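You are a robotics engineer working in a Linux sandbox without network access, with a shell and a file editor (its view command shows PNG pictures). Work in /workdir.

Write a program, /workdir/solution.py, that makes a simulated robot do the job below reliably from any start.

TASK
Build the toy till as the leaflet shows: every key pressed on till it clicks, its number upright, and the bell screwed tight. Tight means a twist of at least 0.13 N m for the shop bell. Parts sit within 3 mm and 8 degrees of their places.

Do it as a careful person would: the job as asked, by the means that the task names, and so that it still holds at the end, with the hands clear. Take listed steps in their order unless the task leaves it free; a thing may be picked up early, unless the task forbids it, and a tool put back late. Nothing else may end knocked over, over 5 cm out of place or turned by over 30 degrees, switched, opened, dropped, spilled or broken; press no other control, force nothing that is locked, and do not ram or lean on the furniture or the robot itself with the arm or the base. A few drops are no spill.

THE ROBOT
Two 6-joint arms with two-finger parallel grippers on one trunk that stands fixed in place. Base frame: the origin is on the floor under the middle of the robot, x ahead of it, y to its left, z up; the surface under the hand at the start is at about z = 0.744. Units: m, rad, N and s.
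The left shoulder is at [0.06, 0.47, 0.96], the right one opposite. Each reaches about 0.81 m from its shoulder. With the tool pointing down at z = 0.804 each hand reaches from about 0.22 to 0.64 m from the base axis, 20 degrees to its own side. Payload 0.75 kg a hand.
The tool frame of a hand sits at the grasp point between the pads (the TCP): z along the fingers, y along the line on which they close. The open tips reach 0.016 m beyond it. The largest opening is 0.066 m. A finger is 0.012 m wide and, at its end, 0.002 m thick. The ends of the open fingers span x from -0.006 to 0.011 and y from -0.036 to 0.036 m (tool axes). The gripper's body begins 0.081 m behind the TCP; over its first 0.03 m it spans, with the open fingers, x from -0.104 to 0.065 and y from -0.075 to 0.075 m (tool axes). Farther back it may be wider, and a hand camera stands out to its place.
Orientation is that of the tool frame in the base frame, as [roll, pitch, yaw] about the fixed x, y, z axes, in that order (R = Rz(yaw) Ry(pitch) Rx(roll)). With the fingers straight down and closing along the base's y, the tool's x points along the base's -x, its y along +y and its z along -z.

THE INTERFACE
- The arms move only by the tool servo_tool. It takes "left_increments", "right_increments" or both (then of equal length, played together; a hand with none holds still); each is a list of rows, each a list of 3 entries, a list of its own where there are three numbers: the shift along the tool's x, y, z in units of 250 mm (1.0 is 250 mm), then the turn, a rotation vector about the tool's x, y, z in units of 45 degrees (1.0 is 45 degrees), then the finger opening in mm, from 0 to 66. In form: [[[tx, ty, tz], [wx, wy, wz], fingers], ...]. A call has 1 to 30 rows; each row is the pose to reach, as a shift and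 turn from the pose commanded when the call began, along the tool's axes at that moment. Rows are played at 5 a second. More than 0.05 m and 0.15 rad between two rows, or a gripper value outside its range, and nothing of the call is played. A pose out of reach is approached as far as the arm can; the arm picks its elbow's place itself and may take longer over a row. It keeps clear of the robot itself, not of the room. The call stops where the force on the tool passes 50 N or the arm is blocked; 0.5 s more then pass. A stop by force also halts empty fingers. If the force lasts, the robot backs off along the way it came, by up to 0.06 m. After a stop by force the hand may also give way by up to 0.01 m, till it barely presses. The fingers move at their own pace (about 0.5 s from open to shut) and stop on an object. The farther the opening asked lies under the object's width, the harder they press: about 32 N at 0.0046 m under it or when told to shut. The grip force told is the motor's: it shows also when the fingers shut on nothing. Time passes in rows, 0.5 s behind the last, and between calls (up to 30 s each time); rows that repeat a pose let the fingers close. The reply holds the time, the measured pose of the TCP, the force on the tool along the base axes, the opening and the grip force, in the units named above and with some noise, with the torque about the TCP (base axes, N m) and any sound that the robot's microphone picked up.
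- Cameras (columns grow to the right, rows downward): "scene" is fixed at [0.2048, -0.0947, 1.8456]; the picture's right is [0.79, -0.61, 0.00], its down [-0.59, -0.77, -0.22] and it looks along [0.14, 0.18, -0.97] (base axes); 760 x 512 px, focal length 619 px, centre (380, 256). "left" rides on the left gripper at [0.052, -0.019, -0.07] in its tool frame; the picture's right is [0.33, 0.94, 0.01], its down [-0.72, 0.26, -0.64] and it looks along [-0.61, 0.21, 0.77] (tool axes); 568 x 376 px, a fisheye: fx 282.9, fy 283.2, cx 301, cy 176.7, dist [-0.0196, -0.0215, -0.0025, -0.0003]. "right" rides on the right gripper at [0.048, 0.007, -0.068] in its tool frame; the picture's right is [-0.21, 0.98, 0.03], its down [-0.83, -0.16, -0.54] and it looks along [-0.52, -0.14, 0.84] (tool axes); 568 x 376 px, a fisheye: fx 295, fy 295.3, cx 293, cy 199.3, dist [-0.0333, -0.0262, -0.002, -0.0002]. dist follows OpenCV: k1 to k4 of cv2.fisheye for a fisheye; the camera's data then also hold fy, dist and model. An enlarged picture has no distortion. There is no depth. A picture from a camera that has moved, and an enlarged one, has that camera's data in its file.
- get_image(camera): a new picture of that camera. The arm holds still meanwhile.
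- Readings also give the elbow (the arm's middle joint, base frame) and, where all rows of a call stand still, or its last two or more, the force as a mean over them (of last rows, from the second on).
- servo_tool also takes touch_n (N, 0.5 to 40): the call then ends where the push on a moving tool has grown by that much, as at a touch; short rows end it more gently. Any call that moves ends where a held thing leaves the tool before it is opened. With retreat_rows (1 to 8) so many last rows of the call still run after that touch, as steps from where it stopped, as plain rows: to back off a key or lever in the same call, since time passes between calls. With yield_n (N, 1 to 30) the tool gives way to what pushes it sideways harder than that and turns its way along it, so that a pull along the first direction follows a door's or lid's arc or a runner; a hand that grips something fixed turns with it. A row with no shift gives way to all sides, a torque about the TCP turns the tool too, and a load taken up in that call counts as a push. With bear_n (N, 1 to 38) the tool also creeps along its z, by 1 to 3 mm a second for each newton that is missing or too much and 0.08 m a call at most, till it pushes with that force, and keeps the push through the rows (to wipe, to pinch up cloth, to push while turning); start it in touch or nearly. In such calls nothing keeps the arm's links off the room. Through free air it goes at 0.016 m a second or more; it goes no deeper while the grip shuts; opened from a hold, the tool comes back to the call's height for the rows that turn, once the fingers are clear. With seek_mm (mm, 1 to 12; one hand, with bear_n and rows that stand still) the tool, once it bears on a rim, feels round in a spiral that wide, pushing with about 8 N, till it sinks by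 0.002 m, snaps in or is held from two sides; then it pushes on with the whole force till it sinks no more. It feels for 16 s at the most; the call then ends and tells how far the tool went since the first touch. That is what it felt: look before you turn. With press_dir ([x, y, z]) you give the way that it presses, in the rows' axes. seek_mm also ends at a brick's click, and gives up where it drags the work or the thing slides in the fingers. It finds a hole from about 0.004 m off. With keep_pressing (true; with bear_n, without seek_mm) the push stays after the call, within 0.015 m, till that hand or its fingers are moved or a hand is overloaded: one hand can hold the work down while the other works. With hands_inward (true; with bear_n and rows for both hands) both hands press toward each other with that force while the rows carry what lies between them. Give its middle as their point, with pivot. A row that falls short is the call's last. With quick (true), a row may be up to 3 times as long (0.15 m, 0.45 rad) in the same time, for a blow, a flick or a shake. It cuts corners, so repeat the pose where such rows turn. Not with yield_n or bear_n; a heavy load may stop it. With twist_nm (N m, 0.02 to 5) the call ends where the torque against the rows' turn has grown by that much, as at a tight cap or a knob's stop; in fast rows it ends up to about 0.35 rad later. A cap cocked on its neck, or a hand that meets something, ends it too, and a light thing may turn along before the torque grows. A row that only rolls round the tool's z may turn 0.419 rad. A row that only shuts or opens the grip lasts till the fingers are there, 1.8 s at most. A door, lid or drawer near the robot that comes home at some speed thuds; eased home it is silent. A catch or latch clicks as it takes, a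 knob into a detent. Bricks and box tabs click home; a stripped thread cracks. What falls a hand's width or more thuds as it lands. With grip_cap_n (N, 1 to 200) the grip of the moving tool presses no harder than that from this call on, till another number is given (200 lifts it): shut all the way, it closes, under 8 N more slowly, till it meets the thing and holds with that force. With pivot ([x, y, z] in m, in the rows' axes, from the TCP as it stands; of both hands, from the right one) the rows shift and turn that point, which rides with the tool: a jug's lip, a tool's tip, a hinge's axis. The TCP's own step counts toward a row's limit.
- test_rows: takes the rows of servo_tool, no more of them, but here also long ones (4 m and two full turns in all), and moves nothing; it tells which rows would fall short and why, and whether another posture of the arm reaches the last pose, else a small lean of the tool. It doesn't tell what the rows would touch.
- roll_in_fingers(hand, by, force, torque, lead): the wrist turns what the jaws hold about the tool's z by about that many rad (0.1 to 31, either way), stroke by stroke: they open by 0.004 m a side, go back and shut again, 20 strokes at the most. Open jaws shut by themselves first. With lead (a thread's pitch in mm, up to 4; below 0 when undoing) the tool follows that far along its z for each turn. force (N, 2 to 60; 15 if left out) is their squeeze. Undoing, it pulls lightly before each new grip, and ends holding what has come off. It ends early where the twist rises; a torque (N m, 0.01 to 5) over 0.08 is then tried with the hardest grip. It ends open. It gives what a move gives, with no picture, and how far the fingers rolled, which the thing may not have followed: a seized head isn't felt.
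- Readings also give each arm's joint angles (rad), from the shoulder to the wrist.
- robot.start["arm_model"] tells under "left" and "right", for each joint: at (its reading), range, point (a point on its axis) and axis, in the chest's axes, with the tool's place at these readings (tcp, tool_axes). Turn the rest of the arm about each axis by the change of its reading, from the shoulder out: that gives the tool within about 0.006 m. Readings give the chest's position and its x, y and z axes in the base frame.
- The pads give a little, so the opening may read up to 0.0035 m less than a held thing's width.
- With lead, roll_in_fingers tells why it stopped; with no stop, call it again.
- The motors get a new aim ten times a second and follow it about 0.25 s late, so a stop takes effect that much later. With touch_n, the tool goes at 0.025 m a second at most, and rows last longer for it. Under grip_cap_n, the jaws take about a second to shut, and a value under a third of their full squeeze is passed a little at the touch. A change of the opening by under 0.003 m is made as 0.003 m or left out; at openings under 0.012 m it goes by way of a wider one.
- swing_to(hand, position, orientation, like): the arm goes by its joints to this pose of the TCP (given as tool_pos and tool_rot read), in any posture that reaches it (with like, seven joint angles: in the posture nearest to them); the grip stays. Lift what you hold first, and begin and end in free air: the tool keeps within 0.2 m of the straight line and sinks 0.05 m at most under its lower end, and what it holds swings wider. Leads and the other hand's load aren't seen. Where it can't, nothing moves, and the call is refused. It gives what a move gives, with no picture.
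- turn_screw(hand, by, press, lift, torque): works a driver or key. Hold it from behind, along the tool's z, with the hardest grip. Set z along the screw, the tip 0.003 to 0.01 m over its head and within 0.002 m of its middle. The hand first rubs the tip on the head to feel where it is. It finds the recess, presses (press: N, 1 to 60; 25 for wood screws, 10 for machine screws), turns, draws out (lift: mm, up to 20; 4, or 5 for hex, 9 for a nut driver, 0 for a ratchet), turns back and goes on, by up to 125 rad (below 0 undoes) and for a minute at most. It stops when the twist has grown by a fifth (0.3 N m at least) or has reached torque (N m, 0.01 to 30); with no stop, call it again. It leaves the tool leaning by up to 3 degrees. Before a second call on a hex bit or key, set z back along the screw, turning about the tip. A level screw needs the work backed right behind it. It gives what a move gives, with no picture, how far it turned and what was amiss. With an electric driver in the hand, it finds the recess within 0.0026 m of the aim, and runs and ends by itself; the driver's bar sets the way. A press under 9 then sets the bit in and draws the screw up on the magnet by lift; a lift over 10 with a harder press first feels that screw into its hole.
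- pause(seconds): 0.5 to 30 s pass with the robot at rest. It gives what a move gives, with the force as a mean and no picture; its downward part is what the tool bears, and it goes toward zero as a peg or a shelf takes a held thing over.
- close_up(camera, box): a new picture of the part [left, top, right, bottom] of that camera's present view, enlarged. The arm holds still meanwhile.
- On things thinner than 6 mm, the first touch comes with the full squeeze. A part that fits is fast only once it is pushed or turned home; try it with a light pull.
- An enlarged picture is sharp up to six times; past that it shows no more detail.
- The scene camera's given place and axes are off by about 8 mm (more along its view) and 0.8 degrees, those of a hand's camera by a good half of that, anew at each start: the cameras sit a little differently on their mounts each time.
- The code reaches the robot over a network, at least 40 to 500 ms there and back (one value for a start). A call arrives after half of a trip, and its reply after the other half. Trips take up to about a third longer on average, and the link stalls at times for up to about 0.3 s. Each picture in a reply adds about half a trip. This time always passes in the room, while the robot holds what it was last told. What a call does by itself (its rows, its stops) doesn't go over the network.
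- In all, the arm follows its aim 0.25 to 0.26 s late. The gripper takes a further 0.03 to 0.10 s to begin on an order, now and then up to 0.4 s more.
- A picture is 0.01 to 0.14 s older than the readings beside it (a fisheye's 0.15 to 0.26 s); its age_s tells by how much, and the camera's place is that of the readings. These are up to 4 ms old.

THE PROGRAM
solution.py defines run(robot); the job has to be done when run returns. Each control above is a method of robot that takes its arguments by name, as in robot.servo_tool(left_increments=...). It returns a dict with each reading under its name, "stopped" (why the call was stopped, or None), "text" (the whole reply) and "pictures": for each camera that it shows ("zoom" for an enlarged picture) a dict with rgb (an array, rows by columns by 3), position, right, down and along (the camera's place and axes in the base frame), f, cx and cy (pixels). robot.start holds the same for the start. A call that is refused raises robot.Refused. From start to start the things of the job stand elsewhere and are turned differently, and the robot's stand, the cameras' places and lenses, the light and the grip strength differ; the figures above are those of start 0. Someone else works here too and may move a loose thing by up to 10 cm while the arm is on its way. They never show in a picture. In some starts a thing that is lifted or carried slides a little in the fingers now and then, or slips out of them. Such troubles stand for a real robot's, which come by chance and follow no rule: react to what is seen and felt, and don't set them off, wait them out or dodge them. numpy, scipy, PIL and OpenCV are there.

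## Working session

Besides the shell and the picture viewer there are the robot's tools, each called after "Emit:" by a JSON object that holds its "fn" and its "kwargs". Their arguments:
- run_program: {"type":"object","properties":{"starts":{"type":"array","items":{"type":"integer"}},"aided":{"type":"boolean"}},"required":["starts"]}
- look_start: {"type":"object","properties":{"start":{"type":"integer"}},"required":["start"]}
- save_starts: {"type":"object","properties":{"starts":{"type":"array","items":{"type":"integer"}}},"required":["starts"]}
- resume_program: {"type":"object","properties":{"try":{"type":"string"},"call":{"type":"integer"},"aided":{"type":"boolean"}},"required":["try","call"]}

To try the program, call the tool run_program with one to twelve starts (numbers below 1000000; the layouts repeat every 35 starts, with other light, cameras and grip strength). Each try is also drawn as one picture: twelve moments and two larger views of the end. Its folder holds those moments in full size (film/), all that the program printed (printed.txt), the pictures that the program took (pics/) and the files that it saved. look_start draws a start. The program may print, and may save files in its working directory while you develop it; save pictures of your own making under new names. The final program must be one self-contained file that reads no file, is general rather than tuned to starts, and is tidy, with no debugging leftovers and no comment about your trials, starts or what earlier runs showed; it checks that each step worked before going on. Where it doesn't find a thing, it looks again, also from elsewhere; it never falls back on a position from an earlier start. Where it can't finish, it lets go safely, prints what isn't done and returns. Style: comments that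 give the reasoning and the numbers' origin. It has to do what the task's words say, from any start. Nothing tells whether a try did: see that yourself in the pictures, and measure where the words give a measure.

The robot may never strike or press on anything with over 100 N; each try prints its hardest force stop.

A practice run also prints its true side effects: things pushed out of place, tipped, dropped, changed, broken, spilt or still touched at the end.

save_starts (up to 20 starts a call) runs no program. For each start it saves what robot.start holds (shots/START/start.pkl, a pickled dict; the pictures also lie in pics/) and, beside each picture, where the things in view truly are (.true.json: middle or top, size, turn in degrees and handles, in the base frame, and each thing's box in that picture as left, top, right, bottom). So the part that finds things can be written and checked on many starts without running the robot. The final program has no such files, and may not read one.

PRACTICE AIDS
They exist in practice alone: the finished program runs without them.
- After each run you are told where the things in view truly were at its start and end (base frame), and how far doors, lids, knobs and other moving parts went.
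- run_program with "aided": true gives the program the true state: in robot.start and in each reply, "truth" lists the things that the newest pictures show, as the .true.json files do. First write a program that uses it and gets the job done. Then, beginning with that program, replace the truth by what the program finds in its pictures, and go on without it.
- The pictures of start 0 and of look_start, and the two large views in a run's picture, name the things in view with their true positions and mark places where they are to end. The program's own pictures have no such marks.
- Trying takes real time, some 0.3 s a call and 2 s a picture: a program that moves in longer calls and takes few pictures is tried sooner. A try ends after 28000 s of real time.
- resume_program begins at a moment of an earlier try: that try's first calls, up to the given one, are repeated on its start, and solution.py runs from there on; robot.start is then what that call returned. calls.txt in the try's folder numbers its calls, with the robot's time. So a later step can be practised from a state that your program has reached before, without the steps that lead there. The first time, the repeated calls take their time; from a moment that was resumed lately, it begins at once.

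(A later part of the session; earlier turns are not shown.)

Emit:
{"fn": "run_program", "kwargs": {"starts": [114,116,119,120,121,122,124,125]}}

```text
start 114: the program ran to its end; ended at 1790 s after 1123 calls; force stops 0; side effects: none; picture: runs/045_start114/film.png
truly, at the start (base frame, m): till body middle [0.515, -0.025, 0.787], turned -77.0 degrees; cash insert middle [0.552, 0.22, 0.764], turned -134.0 degrees; display post middle [0.704, -0.167, 0.781], turned -95.0 degrees; price display middle [0.382, -0.33, 0.767], turned -68.0 degrees; paper roll middle [0.56, -0.491, 0.763], turned -84.0 degrees; gold play coin middle [0.448, -0.229, 0.768], turned 103.0 degrees; silver play coin middle [0.47, -0.321, 0.766], turned 103.0 degrees; brown play coin middle [0.459, -0.276, 0.764], turned 103.0 degrees; number five key middle [0.308, 0.219, 0.755], turned -26.0 degrees; number seven key middle [0.368, 0.327, 0.755], turned 50.0 degrees; number two key middle [0.385, 0.281, 0.755], turned -103.0 degrees; number nine key middle [0.338, 0.066, 0.755], turned -158.0 degrees; number one key middle [0.291, 0.357, 0.755], turned 6.0 degrees; number zero key middle [0.331, 0.127, 0.755], turned 173.0 degrees; number eight key middle [0.567, 0.43, 0.755], turned 167.0 degrees; number three key middle [0.369, -0.017, 0.755], turned -149.0 degrees
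truly, at the end (base frame, m): till body middle [0.411, 0.0, 0.787], turned -165.0 degrees; cash insert middle [0.402, 0.035, 0.77], turned -165.0 degrees; display post middle [0.473, -0.047, 0.832], turned -75.0 degrees; price display middle [0.472, -0.046, 0.872], turned -165.0 degrees; paper roll middle [0.349, -0.071, 0.818], turned 15.0 degrees; gold play coin middle [0.332, -0.017, 0.815], turned -165.0 degrees; silver play coin middle [0.323, 0.012, 0.813], turned -165.0 degrees; brown play coin middle [0.316, 0.041, 0.811], turned -165.0 degrees; number five key middle [0.452, 0.033, 0.805], turned -165.0 degrees; number seven key middle [0.496, 0.007, 0.805], turned -165.0 degrees; number two key middle [0.443, 0.068, 0.805], turned -165.0 degrees; number nine key middle [0.426, -0.011, 0.805], turned -165.0 degrees; number one key middle [0.478, 0.078, 0.805], turned -165.0 degrees; number zero key middle [0.371, 0.05, 0.805], turned -165.0 degrees; number eight key middle [0.461, -0.002, 0.805], turned -165.0 degrees; number three key middle [0.408, 0.059, 0.805], turned -165.0 degrees
bell: tightened with 0.26 N m
The till is built.
real 1819 s, cpu 320 s, 463 MB

start 116: the program ran to its end; ended at 1362 s after 1009 calls; force stops 0; side effects: none; picture: runs/045_start116/film.png
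truly, at the start (base frame, m): till body middle [0.498, 0.026, 0.778], turned 22.0 degrees; cash insert middle [0.441, 0.324, 0.755], turned -77.0 degrees; display post middle [0.517, -0.231, 0.772], turned -7.0 degrees; price display middle [0.355, -0.379, 0.758], turned 136.0 degrees; paper roll middle [0.298, -0.048, 0.754], turned -12.0 degrees; gold play coin middle [0.386, -0.284, 0.759], turned -68.0 degrees; silver play coin middle [0.35, -0.192, 0.757], turned -68.0 degrees; brown play coin middle [0.369, -0.239, 0.755], turned 112.0 degrees; number five key middle [0.292, 0.423, 0.745], turned 35.0 degrees; number seven key middle [0.412, 0.131, 0.745], turned -90.0 degrees; number two key middle [0.425, 0.509, 0.745], turned 9.0 degrees; number nine key middle [0.344, 0.36, 0.745], turned -64.0 degrees; number one key middle [0.302, 0.213, 0.745], turned -46.0 degrees; number zero key middle [0.364, 0.109, 0.745], turned -14.0 degrees; number eight key middle [0.287, 0.011, 0.745], turned 152.0 degrees; number three key middle [0.494, 0.463, 0.745], turned 102.0 degrees
truly, at the end (base frame, m): till body middle [0.363, 0.024, 0.778], turned -179.0 degrees; cash insert middle [0.363, 0.06, 0.762], turned -179.0 degrees; display post middle [0.415, -0.038, 0.826], turned 1.0 degrees; price display middle [0.415, -0.038, 0.868], turned -179.0 degrees; paper roll middle [0.281, -0.032, 0.811], turned -179.0 degrees; gold play coin middle [0.281, 0.026, 0.808], turned 0.0 degrees; silver play coin middle [0.278, 0.058, 0.806], turned 1.0 degrees; brown play coin middle [0.278, 0.089, 0.804], turned 1.0 degrees; number five key middle [0.413, 0.047, 0.798], turned -179.0 degrees; number seven key middle [0.452, 0.01, 0.798], turned -179.0 degrees; number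 two key middle [0.413, 0.085, 0.798], turned -179.0 degrees; number nine key middle [0.376, 0.009, 0.798], turned -179.0 degrees; number one key middle [0.451, 0.086, 0.798], turned -179.0 degrees; number zero key middle [0.335, 0.084, 0.798], turned -179.0 degrees; number eight key middle [0.414, 0.01, 0.798], turned -179.0 degrees; number three key middle [0.375, 0.085, 0.798], turned -179.0 degrees
bell: tightened with 0.24 N m
the right hand can't reach that far
The till is built.
real 1298 s, cpu 53 s, 478 MB

start 119: the program ran to its end; ended at 1343 s after 967 calls; force stops 1, the hardest at 50 N; side effects: none; picture: runs/045_start119/film.png
truly, at the start (base frame, m): till body middle [0.554, -0.013, 0.779], turned -83.0 degrees; cash insert middle [0.523, 0.238, 0.757], turned 171.0 degrees; display post middle [0.457, -0.386, 0.773], turned -26.0 degrees; price display middle [0.327, -0.317, 0.76], turned -118.0 degrees; paper roll middle [0.391, -0.076, 0.756], turned -48.0 degrees; gold play coin middle [0.387, -0.221, 0.761], turned 90.0 degrees; silver play coin middle [0.392, -0.314, 0.759], turned 93.0 degrees; brown play coin middle [0.39, -0.268, 0.757], turned 93.0 degrees; number five key middle [0.248, 0.411, 0.748], turned -16.0 degrees; number seven key middle [0.352, 0.032, 0.748], turned -22.0 degrees; number two key middle [0.366, 0.339, 0.748], turned -4.0 degrees; number nine key middle [0.29, 0.232, 0.748], turned -76.0 degrees; number one key middle [0.421, 0.028, 0.748], turned -35.0 degrees; number zero key middle [0.536, 0.124, 0.748], turned 61.0 degrees; number eight key middle [0.268, 0.112, 0.748], turned -140.0 degrees; number three key middle [0.459, 0.447, 0.748], turned 145.0 degrees
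truly, at the end (base frame, m): till body middle [0.349, 0.044, 0.779], turned -165.0 degrees; cash insert middle [0.341, 0.077, 0.763], turned -165.0 degrees; display post middle [0.411, -0.001, 0.823], turned -75.0 degrees; price display middle [0.411, -0.002, 0.863], turned -165.0 degrees; paper roll middle [0.288, -0.026, 0.809], turned 15.0 degrees; gold play coin middle [0.271, 0.026, 0.806], turned -165.0 degrees; silver play coin middle [0.264, 0.055, 0.804], turned -165.0 degrees; brown play coin middle [0.257, 0.085, 0.803], turned -165.0 degrees; number five key middle [0.389, 0.077, 0.797], turned -165.0 degrees; number seven key middle [0.433, 0.052, 0.797], turned -165.0 degrees; number two key middle [0.38, 0.111, 0.797], turned -165.0 degrees; number nine key middle [0.364, 0.034, 0.797], turned -165.0 degrees; number one key middle [0.414, 0.12, 0.797], turned -165.0 degrees; number zero key middle [0.31, 0.092, 0.797], turned -165.0 degrees; number eight key middle [0.399, 0.043, 0.797], turned -165.0 degrees; number three key middle [0.346, 0.102, 0.797], turned -165.0 degrees
bell: tightened with 0.27 N m
The till is built.
real 1316 s, cpu 59 s, 454 MB

start 120: the program ran to its end; ended at 1219 s after 894 calls; force stops 0; side effects: none; picture: runs/045_start120/film.png
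truly, at the start (base frame, m): till body middle [0.538, -0.064, 0.77], turned -112.0 degrees; cash insert middle [0.595, 0.354, 0.749], turned -6.0 degrees; display post middle [0.685, 0.13, 0.764], turned -42.0 degrees; price display middle [0.746, -0.362, 0.752], turned -41.0 degrees; paper roll middle [0.437, -0.243, 0.748], turned 163.0 degrees; gold play coin middle [0.438, -0.432, 0.753], turned 78.0 degrees; silver play coin middle [0.456, -0.345, 0.751], turned 78.0 degrees; brown play coin middle [0.447, -0.389, 0.749], turned 78.0 degrees; number five key middle [0.324, 0.007, 0.741], turned -133.0 degrees; number seven key middle [0.406, 0.366, 0.741], turned -31.0 degrees; number two key middle [0.435, 0.241, 0.741], turned -71.0 degrees; number nine key middle [0.401, 0.212, 0.741], turned 80.0 degrees; number one key middle [0.425, 0.02, 0.741], turned 128.0 degrees; number zero key middle [0.586, 0.125, 0.741], turned 141.0 degrees; number eight key middle [0.39, 0.054, 0.741], turned 18.0 degrees; number three key middle [0.655, 0.207, 0.741], turned -116.0 degrees
truly, at the end (base frame, m): till body middle [0.39, -0.004, 0.77], turned -151.0 degrees; cash insert middle [0.375, 0.025, 0.755], turned -151.0 degrees; display post middle [0.457, -0.031, 0.812], turned -61.0 degrees; price display middle [0.457, -0.031, 0.85], turned -151.0 degrees; paper roll middle [0.35, -0.082, 0.799], turned 29.0 degrees; gold play coin middle [0.323, -0.037, 0.796], turned 29.0 degrees; silver play coin middle [0.308, -0.013, 0.794], turned -151.0 degrees; brown play coin middle [0.295, 0.012, 0.792], turned 29.0 degrees; number five key middle [0.419, 0.036, 0.788], turned -151.0 degrees; number seven key middle [0.465, 0.023, 0.788], turned -151.0 degrees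; number two key middle [0.403, 0.066, 0.788], turned -151.0 degrees; number nine key middle [0.406, -0.01, 0.788], turned -151.0 degrees; number one key middle [0.432, 0.082, 0.788], turned -151.0 degrees; number zero key middle [0.342, 0.032, 0.788], turned -150.0 degrees; number eight key middle [0.436, 0.007, 0.788], turned -151.0 degrees; number three key middle [0.373, 0.049, 0.788], turned -151.0 degrees
bell: tightened with 0.20 N m
The till is built.
real 1231 s, cpu 48 s, 410 MB

start 121: the program ran to its end; ended at 1616 s after 1121 calls; force stops 0; side effects: none; picture: runs/045_start121/film.png
truly, at the start (base frame, m): till body middle [0.496, -0.05, 0.771], turned -95.0 degrees; cash insert middle [0.471, 0.229, 0.749], turned -94.0 degrees; display post middle [0.269, -0.45, 0.765], turned -110.0 degrees; price display middle [0.433, -0.345, 0.752], turned 0.0 degrees; paper roll middle [0.32, -0.225, 0.748], turned 179.0 degrees; gold play coin middle [0.331, -0.453, 0.753], turned 109.0 degrees; silver play coin middle [0.295, -0.363, 0.751], turned -68.0 degrees; brown play coin middle [0.313, -0.409, 0.749], turned 112.0 degrees; number five key middle [0.336, 0.152, 0.739], turned -160.0 degrees; number seven key middle [0.278, 0.209, 0.739], turned 12.0 degrees; number two key middle [0.282, 0.123, 0.739], turned -161.0 degrees; number nine key middle [0.564, 0.18, 0.739], turned -86.0 degrees; number one key middle [0.308, 0.267, 0.739], turned 155.0 degrees; number zero key middle [0.317, -0.15, 0.739], turned 115.0 degrees; number eight key middle [0.531, 0.334, 0.739], turned 25.0 degrees; number three key middle [0.436, 0.385, 0.739], turned 38.0 degrees
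truly, at the end (base frame, m): till body middle [0.377, -0.001, 0.771], turned -165.0 degrees; cash insert middle [0.369, 0.034, 0.755], turned -165.0 degrees; display post middle [0.441, -0.048, 0.818], turned -165.0 degrees; price display middle [0.441, -0.048, 0.859], turned -165.0 degrees; paper roll middle [0.314, -0.073, 0.803], turned -165.0 degrees; gold play coin middle [0.296, -0.019, 0.8], turned 14.0 degrees; silver play coin middle [0.289, 0.011, 0.798], turned 15.0 degrees; brown play coin middle [0.281, 0.041, 0.796], turned 15.0 degrees; number five key middle [0.419, 0.033, 0.791], turned -165.0 degrees; number seven key middle [0.464, 0.007, 0.791], turned -165.0 degrees; number two key middle [0.41, 0.069, 0.791], turned -165.0 degrees; number nine key middle [0.393, -0.012, 0.791], turned -165.0 degrees; number one key middle [0.445, 0.078, 0.791], turned -166.0 degrees; number zero key middle [0.336, 0.049, 0.791], turned -166.0 degrees; number eight key middle [0.429, -0.003, 0.791], turned -165.0 degrees; number three key middle [0.374, 0.059, 0.791], turned -165.0 degrees
the fingers shut to 0.0 mm on the key 7
bell: tightened with 0.26 N m
The till is built.
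real 1567 s, cpu 98 s, 428 MB

start 122: the program ran to its end; ended at 1238 s after 967 calls; force stops 0; side effects: none; picture: runs/045_start122/film.png
truly, at the start (base frame, m): till body middle [0.509, -0.105, 0.782], turned -90.0 degrees; cash insert middle [0.51, 0.212, 0.759], turned -103.0 degrees; display post middle [0.552, -0.364, 0.775], turned 120.0 degrees; price display middle [0.551, -0.488, 0.762], turned -84.0 degrees; paper roll middle [0.431, -0.417, 0.758], turned -95.0 degrees; gold play coin middle [0.304, -0.44, 0.763], turned 70.0 degrees; silver play coin middle [0.337, -0.348, 0.761], turned 70.0 degrees; brown play coin middle [0.32, -0.395, 0.759], turned 70.0 degrees; number five key middle [0.588, 0.059, 0.749], turned 92.0 degrees; number seven key middle [0.345, 0.292, 0.749], turned 43.0 degrees; number two key middle [0.341, -0.015, 0.749], turned -57.0 degrees; number nine key middle [0.634, 0.147, 0.749], turned 99.0 degrees; number one key middle [0.337, 0.251, 0.749], turned -22.0 degrees; number zero key middle [0.401, 0.109, 0.749], turned -24.0 degrees; number eight key middle [0.333, 0.16, 0.749], turned -103.0 degrees; number three key middle [0.434, 0.066, 0.749], turned -173.0 degrees
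truly, at the end (base frame, m): till body middle [0.369, -0.024, 0.782], turned -164.0 degrees; cash insert middle [0.36, 0.011, 0.765], turned -164.0 degrees; display post middle [0.434, -0.071, 0.828], turned 106.0 degrees; price display middle [0.434, -0.071, 0.87], turned -164.0 degrees; paper roll middle [0.305, -0.099, 0.814], turned 16.0 degrees; gold play coin middle [0.287, -0.044, 0.811], turned -164.0 degrees; silver play coin middle [0.279, -0.014, 0.809], turned -164.0 degrees; brown play coin middle [0.27, 0.017, 0.806], turned -165.0 degrees; number five key middle [0.411, 0.011, 0.801], turned -165.0 degrees; number seven key middle [0.457, -0.015, 0.801], turned -164.0 degrees; number two key middle [0.401, 0.047, 0.801], turned -164.0 degrees; number nine key middle [0.385, -0.035, 0.801], turned -164.0 degrees; number one key middle [0.437, 0.057, 0.801], turned -164.0 degrees; number zero key middle [0.327, 0.026, 0.801], turned -164.0 degrees; number eight key middle [0.421, -0.025, 0.801], turned -164.0 degrees; number three key middle [0.365, 0.037, 0.801], turned -164.0 degrees
bell: tightened with 0.20 N m
The till is built.
real 1288 s, cpu 54 s, 392 MB

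start 124: the program ran to its end; ended at 261 s after 242 calls; force stops 0; side effects: none; picture: runs/045_start124/film.png
truly, at the start (base frame, m): till body middle [0.565, 0.046, 0.775], turned -82.0 degrees; cash insert middle [0.513, 0.314, 0.754], turned 142.0 degrees; display post middle [0.516, -0.35, 0.769], turned 84.0 degrees; price display middle [0.693, -0.311, 0.757], turned -30.0 degrees; paper roll middle [0.613, -0.141, 0.753], turned -162.0 degrees; gold play coin middle [0.477, -0.43, 0.758], turned 108.0 degrees; silver play coin middle [0.451, -0.347, 0.756], turned 108.0 degrees; brown play coin middle [0.465, -0.389, 0.754], turned 108.0 degrees; number five key middle [0.425, 0.042, 0.745], turned -62.0 degrees; number seven key middle [0.308, 0.121, 0.745], turned 14.0 degrees; number two key middle [0.44, 0.15, 0.745], turned -18.0 degrees; number nine key middle [0.256, 0.341, 0.745], turned -43.0 degrees; number one key middle [0.399, -0.061, 0.745], turned 107.0 degrees; number zero key middle [0.366, 0.389, 0.745], turned -75.0 degrees; number eight key middle [0.464, 0.203, 0.745], turned -137.0 degrees; number three key middle [0.397, 0.344, 0.745], turned -160.0 degrees
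truly, at the end (base frame, m): till body middle [0.565, 0.046, 0.775], turned -82.0 degrees; cash insert middle [0.513, 0.314, 0.754], turned 142.0 degrees; display post middle [0.516, -0.35, 0.769], turned 84.0 degrees; price display middle [0.693, -0.311, 0.757], turned -30.0 degrees; paper roll middle [0.613, -0.141, 0.753], turned -162.0 degrees; gold play coin middle [0.477, -0.43, 0.758], turned 108.0 degrees; silver play coin middle [0.451, -0.347, 0.756], turned 108.0 degrees; brown play coin middle [0.465, -0.389, 0.754], turned 108.0 degrees; number five key middle [0.425, 0.042, 0.745], turned -62.0 degrees; number seven key middle [0.308, 0.121, 0.745], turned 14.0 degrees; number two key middle [0.44, 0.15, 0.745], turned -18.0 degrees; number nine key middle [0.256, 0.341, 0.745], turned -43.0 degrees; number one key middle [0.399, -0.061, 0.745], turned 107.0 degrees; number zero key middle [0.366, 0.389, 0.745], turned -75.0 degrees; number eight key middle [0.464, 0.203, 0.745], turned -137.0 degrees; number three key middle [0.397, 0.344, 0.745], turned -160.0 degrees
no hand can carry the till
no hand can carry the till
no hand can carry the till
no hand can carry the till
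no hand can carry the till
Stopped: no hand can carry the till. Not done: drawer, bell, key 7, key 8, key 9, key 4, key 5, key 6, key 1, key 2, key 3, key 0, key total, brown coin, silver coin, gold coin, roll, post, display
real 337 s, cpu 72 s, 415 MB

start 125: the program ran to its end; ended at 2030 s after 1104 calls; force stops 0; side effects: none; picture: runs/045_start125/film.png
truly, at the start (base frame, m): till body middle [0.5, -0.171, 0.789], turned -93.0 degrees; cash insert middle [0.615, 0.228, 0.766], turned 81.0 degrees; display post middle [0.261, -0.382, 0.783], turned -166.0 degrees; price display middle [0.47, -0.559, 0.769], turned -67.0 degrees; paper roll middle [0.238, -0.153, 0.764], turned -118.0 degrees; gold play coin middle [0.326, -0.386, 0.77], turned 72.0 degrees; silver play coin middle [0.294, -0.482, 0.768], turned 72.0 degrees; brown play coin middle [0.31, -0.435, 0.765], turned 72.0 degrees; number five key middle [0.367, -0.079, 0.755], turned 140.0 degrees; number seven key middle [0.319, -0.032, 0.755], turned -46.0 degrees; number two key middle [0.437, 0.241, 0.755], turned 73.0 degrees; number nine key middle [0.281, 0.03, 0.755], turned 108.0 degrees; number one key middle [0.518, 0.007, 0.755], turned -25.0 degrees; number zero key middle [0.334, -0.217, 0.755], turned 23.0 degrees; number eight key middle [0.56, 0.038, 0.755], turned -138.0 degrees; number three key middle [0.424, 0.023, 0.755], turned -17.0 degrees
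truly, at the end (base frame, m): till body middle [0.353, -0.021, 0.789], turned 179.0 degrees; cash insert middle [0.355, 0.017, 0.772], turned 179.0 degrees; display post middle [0.403, -0.087, 0.837], turned 179.0 degrees; price display middle [0.403, -0.087, 0.88], turned 179.0 degrees; paper roll middle [0.268, -0.075, 0.822], turned -1.0 degrees; gold play coin middle [0.268, -0.015, 0.819], turned 179.0 degrees; silver play coin middle [0.268, 0.018, 0.817], turned 179.0 degrees; brown play coin middle [0.269, 0.05, 0.815], turned 178.0 degrees; number five key middle [0.405, 0.002, 0.809], turned 178.0 degrees; number seven key middle [0.443, -0.038, 0.809], turned 179.0 degrees; number two key middle [0.406, 0.04, 0.809], turned 179.0 degrees; number nine key middle [0.365, -0.036, 0.809], turned 178.0 degrees; number one key middle [0.445, 0.039, 0.809], turned 178.0 degrees; number zero key middle [0.327, 0.042, 0.809], turned 179.0 degrees; number eight key middle [0.404, -0.037, 0.809], turned 179.0 degrees; number three key middle [0.367, 0.041, 0.809], turned 179.0 degrees
something lies where the key 1 was to be set down
bell: tightened with 0.21 N m
The till is built.
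real 1732 s, cpu 62 s, 446 MB
```

```bash
cd /workdir && cat runs/045_start124/notes.txt | cut -c1-200 | tail -70; cat src/h_plan.py
```

```text
#163 119s identify [0.5 -0.42 0.75] 0.03 bell 0
#164 119s identify [0.49 -0.38 0.75] 0.03 bell 0
#165 119s identify [0.83 -0.58 0.75] 0.04 bell 0
#168 122s judge rack <464.5 -391.5 737.7 y107.4 t0.0> 0.99 1 0.95 0.87
#168 122s identify [0.46 -0.39 0.75] 0.14 rack 0.97
#168 122s coin silver [-0.14 0.01 0.2] 1
#168 122s coin gold [-0.05 -0.07 -0.6] 1
#168 122s coin brown [-0.28 -0.56 -0.79] 1
#169 122s judge bell <483.1 -96.0 744.1 y-1.9 t0.0> 0.65 1 0.89 1.6
#169 122s identify [0.48 -0.11 0.75] 0.06 bell 0
#172 125s identify [0.49 -0.25 0.75] 0.05 bell 0
#175 128s judge bell <479.9 -95.2 744.1 y3.0 t0.0> 0.99 1 0.93 1.5
#175 128s identify [0.48 -0.09 0.75] 0.05 bell 0.96
#181 136s find_till_again 0.99 <569.0 44.1 736.5 y-82.3 t0.9>
#181 136s CHECKPOINT surveyed
#181 136s site <400.0 -0.0 737.7 y-150.0 t0.0> 13.7
#181 136s TROUBLE no hand can carry the till
#185 149s find_till_again 0.99 <568.9 44.0 736.8 y-82.4 t0.9>
#187 152s judge bell <480.1 -96.1 744.1 y2.2 t0.0> 1 1 0.91 1.7
#187 152s see_again bell 1 [0.2 -0.91 0 0 0 -12.7]
#189 154s judge 5 <427.8 39.3 744.6 y-62.3 t0.0> 0.99 1 0.89 1.2
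#189 154s see_again 5 0.96 [0.35 1 0 0 0 6.1]
#191 157s judge 1 <401.5 -64.0 744.6 y106.8 t0.0> 1 1 1 1.1
#191 157s see_again 1 0.93 [-0.27 0.67 0 0 0 -0.06]
#191 157s site <400.0 -0.0 737.7 y-150.0 t0.0> 13.7
#191 157s TROUBLE no hand can carry the till
#195 170s find_till_again 1 <569.0 43.7 736.8 y-82.4 t0.9>
#197 173s judge bell <480.1 -96.2 744.1 y1.9 t0.0> 1 1 0.91 1.7
#197 173s see_again bell 1 [-0.06 -0.1 0 0 0 -6]
#199 176s judge 5 <427.7 39.3 744.6 y-62.3 t0.0> 0.99 1 0.89 1.2
#199 176s see_again 5 0.96 [-0.09 -0.06 0 0 0 -0.61]
#201 178s judge 6 <349.0 10.7 744.6 y-70.5 t0.0> 1 1 0.85 1.2
#201 178s see_again 6 0.95 [-0.2 0.69 0 0 0 7.7]
#203 180s judge 1 <401.3 -63.7 744.6 y106.7 t0.0> 1 1 1 1.1
#203 180s see_again 1 0.93 [0.29 0.07 0 0 0 -0.91]
#203 180s site <400.0 -0.0 737.7 y-150.0 t0.0> 13.7
#203 180s TROUBLE no hand can carry the till
#207 193s find_till_again 1 <569.0 43.9 736.7 y-82.4 t0.9>
#209 195s judge bell <480.1 -96.1 744.1 y1.6 t0.0> 1 1 0.91 1.7
#209 195s see_again bell 1 [0.08 0.09 0 0 0 -5.2]
#211 198s judge 5 <427.8 39.2 744.6 y-62.3 t0.0> 0.99 1 0.89 1.2
#211 198s see_again 5 0.96 [0.16 0.03 0 0 0 0.16]
#213 201s judge 6 <348.7 10.5 744.6 y-71.0 t0.0> 0.99 1 0.87 1.2
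#213 201s see_again 6 0.94 [0.06 -0.37 0 0 0 -9.5]
#215 203s judge 1 <401.7 -64.1 744.6 y106.9 t0.0> 1 1 1 1.1
#215 203s see_again 1 0.93 [-0.41 -0.2 0 0 0 4]
#215 203s site <400.0 -0.0 737.7 y-150.0 t0.0> 13.7
#215 203s TROUBLE no hand can carry the till
#219 216s find_till_again 1 <568.9 43.7 736.9 y-82.4 t0.8>
#221 218s judge bell <480.1 -96.4 744.1 y1.5 t0.0> 1 1 0.91 1.6
#221 218s see_again bell 1 [-0.07 -0.25 0 0 0 -1.7]
#223 221s judge 5 <427.9 39.1 744.6 y-62.3 t0.0> 1 1 0.89 1.3
#223 221s see_again 5 0.97 [0.1 -0.03 0 0 0 -1.2]
#225 223s judge 6 <349.0 11.0 744.6 y-70.7 t0.0> 1 1 0.85 1.2
#225 223s see_again 6 0.95 [-0.31 0.48 0 0 0 5.3]
#227 226s judge 1 <401.6 -64.0 744.6 y106.7 t0.0> 1 1 1 1.1
#227 226s see_again 1 0.93 [0.02 0.02 0 0 0 -3.4]
#227 226s site <400.0 -0.0 737.7 y-150.0 t0.0> 13.7
#227 226s TROUBLE no hand can carry the till
#231 239s find_till_again 0.99 <568.9 43.9 736.7 y-82.4 t0.9>
#233 241s judge bell <480.2 -96.1 744.1 y1.1 t0.0> 1 1 0.91 1.7
#233 241s see_again bell 1 [0.16 0.21 0 0 0 -6.2]
#235 244s judge 5 <427.7 39.1 744.6 y-62.3 t0.0> 1 1 0.89 1.2
#235 244s see_again 5 0.97 [-0.11 -0.16 0 0 0 0.11]
#237 246s judge 6 <348.7 10.7 744.6 y-71.0 t0.0> 1 1 0.87 1.2
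#237 246s see_again 6 0.95 [0.14 -0.43 0 0 0 -5.1]
#239 249s judge 1 <401.5 -64.3 744.6 y106.8 t0.0> 1 1 1 1.1
#239 249s see_again 1 0.93 [-0.2 0.17 0 0 0 0.29]
#239 249s site <400.0 -0.0 737.7 y-150.0 t0.0> 13.7
#239 249s TROUBLE no hand can carry the till


# ---------------------------------------------------------------- planning grasps and places

LEEWAY = 5 * MM                                      # between each open finger and the part
REGRASP = 2.5                                        # the cost of setting a part down and taking it anew
DRAWN = 64 * MM                                      # the drawer stands out this far when the hand lets go of it
RUN_UP = 78 * MM                                     # and so much farther, a little askew, when the hand begins to feed it in
THREAD = 5 * MM                                      # the bell stands this high before it is screwed
STOPOVERS = [(0.27, 0)] + [(x, side * y) for side in (1, -1) for x, y in ((0.27, 0.13), (0.38, 0.16), (0.36, 0.32), (0.42, 0.5))]


def askew(tools):
    """Each tool pose turned and leant about its fingertips; the closing fingers then bring the part into line."""
    tips = tools[:, :3, 3] + tools[:, :3, :3] @ FINGERTIP
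    for yaw, lean in itertools.product((0, -20 * DEG, 20 * DEG), np.array([0, -3, 3, -12, 12, -22, 22]) * DEG):
        leant = tools.copy()
        leant[:, :3, :3] = Rz(yaw) @ Rotation.from_rotvec(np.cross(Z, tools[:, :3, 1]) * lean).as_matrix() @ tools[:, :3, :3]
        leant[:, :3, 3] = tips - leant[:, :3, :3] @ FINGERTIP + Z * abs(lean) * 0.015
        yield leant, 15 * yaw ** 2 + 25 * lean ** 2


class Planner(Cell):
    """Chooses hands, grasps and places by their costs. Hands always come and go straight up and down."""

    def __init__(self, robot):
        super().__init__(robot)
        self.site, self.route = None, []             # where the till is built, and its poses on the way there

    def obstacles(self, part, price=np.inf):
        """Maps of heights, each with what it costs to dip into it: known things, their nearness, and the clutter."""
        known = self.heights([part] + self.pieces * (part is self.till))         # no piece is left in the till's way
        clutter = self.clutter.copy()
        if part.pose is not None:                    # right beside a part, the views can't tell how high things are
            stamp(clutter, part.pose[:3, 3] + circle(part.radius + 0.02, 0), self.table)
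        return [(cv2.dilate(known, disc(2 * MM)), price), (cv2.dilate(known, disc(6 * MM)), 0.4), (clutter, 4.0)]

    def crowding(self, arm, tools, openings, obstacles):
        """The cost of what the hand would touch, or nearly, at each of these poses."""
        cost = np.zeros(len(tools))
        for opening in np.unique(openings):
            some, hull = openings == opening, arm.hull(min(opening, OPEN))
            clouds = np.float32(hull @ tools[some, :3, :3].transpose(0, 2, 1) + tools[some, None, :3, 3])
            low, cells = clouds[..., 2] - np.interp(hull[:, 2], [-0.03, 0.01], [4 * MM, -MM]), cells_of(clouds)
            cost[some] = sum(np.where(np.any(low < heights[cells], 1), price, 0) for heights, price in obstacles)
        return cost

    def holds(self, arm, part, poses, obstacles, seating=False, grasps=None, loosely=False):
        """The cost of each grasp, and the tool's pose for it, with the part at each of these poses (all the same way up)."""
        spare = -MM if grasps else MM if loosely else 6 * MM            # a plan leaves room for the part to sit a little otherwise
        grasps, widths = grasps or (part.grasps, part.widths)
        local = (part.twins[:, None] @ grasps).reshape(-1, 4, 4)
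        up = poses[0, 2, :3] @ local[:, :3, :3]
        tilt = np.arccos(np.clip(-up[:, 2], -1, 1))
        # The bell is turned by the wrist, so there the tool must be upright. Elsewhere a tilt only makes aiming harder.
        usable = np.flatnonzero((tilt < (3 if seating and part.name == "bell" else 55) * DEG) & (np.abs(up[:, 1]) < 0.3))
        if seating and part.name == "drawer":        # the camera must face the till without leaning on it, and see it between wide fingers
            usable = usable[(local[usable, 1, 0] < -0.5) & (local[usable, 1, 2] > -0.3) & (widths[usable % len(grasps)] == widths.max())]
        if part.name in SLOTS and (seating or part.pose is None or abs(part.pose[2, 1]) < 0.5):      # only a flat coin goes by its rim
            usable = usable[widths[usable % len(grasps)] == widths.min()]
        which = usable % len(grasps)
        bias = (tilt[usable] / ((24 if seating else 45) * DEG)) ** 2 + 20 * up[usable, 1] ** 2
        if seating:                                  # the camera sees more of the till when it looks inward
            on_till = part.place @ local[usable]
            bias += 0.4 + 3 * np.sum(on_till[:, :2, 0] * on_till[:, :2, 3], 1)
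        plain = (poses[:, None] @ local[usable]).reshape(-1, 4, 4)
        slot = (np.arange(len(poses))[:, None] * len(grasps) + which).ravel()
        openings = np.tile(widths[which], len(poses)) + LEEWAY * (1 if seating else 4 if loosely else 2)
        best, best_tools = np.full(len(poses) * len(grasps), np.inf), np.zeros((len(poses) * len(grasps), 4, 4))
        for tools, extra in askew(plain) if loosely and len(plain) else [(plain, 0)]:
            cost = arm.strain(tools, spare) * (1 + seating) + np.tile(bias, len(poses)) + extra
            ok = np.flatnonzero(np.isfinite(cost))
            cost[ok] += self.crowding(arm, tools[ok], openings[ok], obstacles)
            cost += sum(2.0 * (tools[:, :3, 0] @ T[:3, 0] > 0.85) * (norm((tools - T)[:, :2, 3]) < 0.05) for T in part.tried)
            better = np.flatnonzero(cost < best[slot])
            better = better[np.argsort(-cost[better])]
            best[slot[better]], best_tools[slot[better]] = cost[better], tools[better]
        return best.reshape(len(poses), -1), best_tools.reshape(len(poses), -1, 4, 4)

    def stations(self, part):
        """A part's first and last pose, in the till's frame, as the hand seats it. The drawer and the bell have a way to go from there."""
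        ways = {"drawer": [-Y * (DRAWN + RUN_UP), -Y * DRAWN], "bell": [Z * THREAD]}.get(part.name, [0])
        return np.array([shifted(part.place, way * self.scale) for way in ways])

    def seat_of(self, part):
        return self.till.pose @ self.stations(part)[-1]

    def footprint(self, site, margin=0.0, part=None):
        """The corners of the table that a part must leave to the till; till the drawer is in, with room for that and a finger in front."""
        drawer = self.parts["drawer"]
        front = -100 if drawer.on or part is drawer else -225
        return apply(site, ring(220 * self.scale + 2 * margin / MM, (82 - front) * self.scale + 2 * margin / MM, 0, 0,
                                0, (82 + front) / 2 * self.scale) * MM)

    def swept(self):
        """Points round the ground that the till passes over on the way to its site, with 1 cm to spare."""
        return np.vstack([apply(T, self.till.points * 1.1) for T in self.route])

    def room_for(self, part):
        """The map of how far it is to the nearest thing, to the table's edge, and to the ground that the till needs."""
        free = stamp(np.uint8(self.floor & (self.heights([part]) < self.table + MM)), self.swept(), 0)
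        return cv2.distanceTransform(stamp(free, self.footprint(self.site, 0, part), 0), cv2.DIST_L2, 5) * CELL

    def lying(self, part, R):
        """Poses on free table, in twelve yaws, of the part turned by R: where it is, and on the roomiest spot near each handy point."""
        room, edges = self.room_for(part), edge_points(part.solids[:4])
        places = CORNER + np.argwhere(room[::4, ::4] > 0) * 4 * CELL
        spare = room[cells_of(places)] - norm((part.points @ R.T)[:, :2]).max()
        merit = np.minimum(spare, 0.045) + 2 * np.minimum(spare, 0.015)
        spots = [places[np.argmax(merit - 0.3 * norm(places - near))] for near in STOPOVERS]
        spots += [] if part.pose is None else [part.pose[:2, 3]]
        poses = [pose([*spot, self.table - (part.points @ R[2]).min()], Rz(yaw) @ R)
                 for spot in np.unique(spots, axis=0) for yaw in np.arange(12) * 30 * DEG]
        return np.array([T for T in poses if room[cells_of(apply(T, edges))].min() > 0.014])

    def stopovers(self, part, obstacles):
        """Poses on free table, upright and, for a part that isn't, on its sides too; and each arm's holds on them."""
        ways = [] if part.name in SLOTS else [np.eye(3)]
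        if abs(part.pose[2, 1]) > 0.5 if part.name in SLOTS else part.pose[2, 2] < 0.9:
            ways += [(rest @ S)[:3, :3] for rest, _ in part.rests[1:] for S in part.lookalikes]
        ways = [ways[k] for k in np.unique(np.round([R[2] for R in ways], 3) + 0.0, axis=0, return_index=True)[1]]
        groups = [poses for poses in (self.lying(part, R) for R in ways) if len(poses)]
        costs = [np.vstack([np.zeros((0, len(part.grasps)))] + [self.holds(arm, part, poses, obstacles)[0] for poses in groups])
                 for arm in self.arms.values()]
        return [T for poses in groups for T in poses], np.array(costs)

    def picks(self, part, obstacles):
        """For each arm and grasp, the cost of taking the part from where it lies, and the tool's pose."""
        for loosely in (False, True):
            costs, tools = zip(*[self.holds(arm, part, part.pose[None], obstacles, loosely=loosely) for arm in self.arms.values()])
            if np.isfinite(costs).any():
                break
        return np.vstack(costs), np.vstack(tools)

    def movable(self, part):
        """Whether a part can be got out of the way. A coin is better left in its rack."""
        return part.pose is not None and part.name not in SLOTS and np.isfinite(self.picks(part, self.obstacles(part))[0]).any()

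    def plan(self, part, park=False):
        """The first leg of the part's cheapest way to its seat: arm, grip's width, tool's pose, and the stopover if any."""
        arms, obstacles = list(self.arms.values()), self.obstacles(part)
        seats = (self.site if park else self.till.pose) @ self.stations(part)
        onward = direct = np.array([self.holds(arm, part, seats, [] if park else obstacles, True)[0].max(0) for arm in arms])
        if park:
            onward, direct = onward.clip(0, 20), np.full_like(onward, np.inf)
        (pick, tools), stopover = self.picks(part, obstacles), None
        if np.min(pick + direct) > pick.min() + onward.min() + REGRASP:
            poses, costs = self.stopovers(part, obstacles)
            for _ in range(4 * bool(poses)):         # each round allows one more stopover on the way
                via = costs + np.min(costs + onward[:, None], (0, 2))[:, None] + REGRASP
                onward = np.minimum(direct, via.min(1))
                k, grasp = np.unravel_index(np.argmin(pick + onward), pick.shape)
                stopover = poses[via[k, :, grasp].argmin()] if onward[k, grasp] < direct[k, grasp] else None
                if park:
                    break
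        total = pick + (direct if stopover is None else onward)
        k, grasp = np.unravel_index(total.argmin(), pick.shape)
        note("plan", part.name, arms[k].hand, pick[k, grasp], total.min(), tools[k, grasp], stopover)
        if np.isinf(total.min()):
            raise Trouble(f"no hand can take the {part} from where it lies")
        return arms[k], part.widths[grasp], tools[k, grasp], stopover

    def sites(self):
        """Places for building the till, best first: on free table, and with every seat in reach of an upright hand."""
        poses = np.array([pose([x, y, self.table], Rz(yaw)) for x in np.arange(0.30, 0.53, 0.02)
                          for y in np.arange(-0.2, 0.21, 0.02) for yaw in np.arange(24) * 15 * DEG])
        shoulders = np.array([arm.chain.shoulder[:2] for arm in self.arms.values()])[:, None]
        low, high = (f(self.footprint(np.eye(4), 0.012), 0) for f in (np.min, np.max))
        ground = np.array(list(itertools.product(*np.linspace(low[:2], high[:2], 20).T, [0], [1])))
        cells = cells_of(ground @ poses.transpose(0, 2, 1))
        # The till itself must stand on the table; the drawer in front of it had better be over the table too.
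        blocked = np.maximum(self.heights([self.till, *self.pieces]), self.clutter) > self.table + MM
        cost = np.sum(2.0 * blocked[cells] + ~self.floor[cells] * np.where(ground[:, 1] > -0.09, 1, 0.05), 1)
        for part in self.pieces:
            hand_at = part.place[:, 3] - [0, 0.17 * (part.name == "drawer"), 0, 0]
            # An upright tool reaches 0.59 m from the shoulder, a tilted one 0.7 m.
            costs = (np.maximum(norm((poses @ hand_at)[:, :2] - shoulders) - 0.54, 0) / 0.07) ** 2
            costs += (np.maximum(0.27 - (poses @ hand_at)[:, 0], 0) / 0.03) ** 2              # near the robot's own plate
            if part.name in ("bell", "drawer"):
                costs *= 30 if part.name == "bell" else 3
            if part.pose is not None:
                away = norm(part.pose[:2, 3] - shoulders)
                costs += (away > max(0.66, away.min())) * (30 if part.name in SLOTS else 2 * REGRASP)
                at = np.einsum("nji,nj->ni", poses[:, :2, :2], part.pose[:2, 3] - poses[:, :2, 3])
                in_the_way = norm(at - at.clip(low[:2], high[:2])) < part.radius
                cost += in_the_way * (100 if not self.movable(part) else 0.8 if part.name in STEMS else 1.6)
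            cost += costs.min(0)
        cost += 0.3 * np.abs(wrap(np.arctan2(poses[:, 1, 0], poses[:, 0, 0]) - yaw_of(self.till.pose)))
        best = np.argsort(cost)[:600]
        poses, cost = poses[best], cost[best]
        for part in (self.parts[name] for name in ("drawer", *SLOTS)):          # there is nowhere to stand these for the other hand
            seats = [self.holds(arm, part, poses @ self.stations(part)[0], [], part.name == "drawer")[0].min(1) for arm in self.arms.values()]
            cost += np.min(seats + self.picks(part, [])[0].min(1)[:, None], 0).clip(0, 30)
        note("site", poses[cost.argmin()], cost.min())
        best = np.argsort(cost)[:150]
        return poses[best], cost[best]
```

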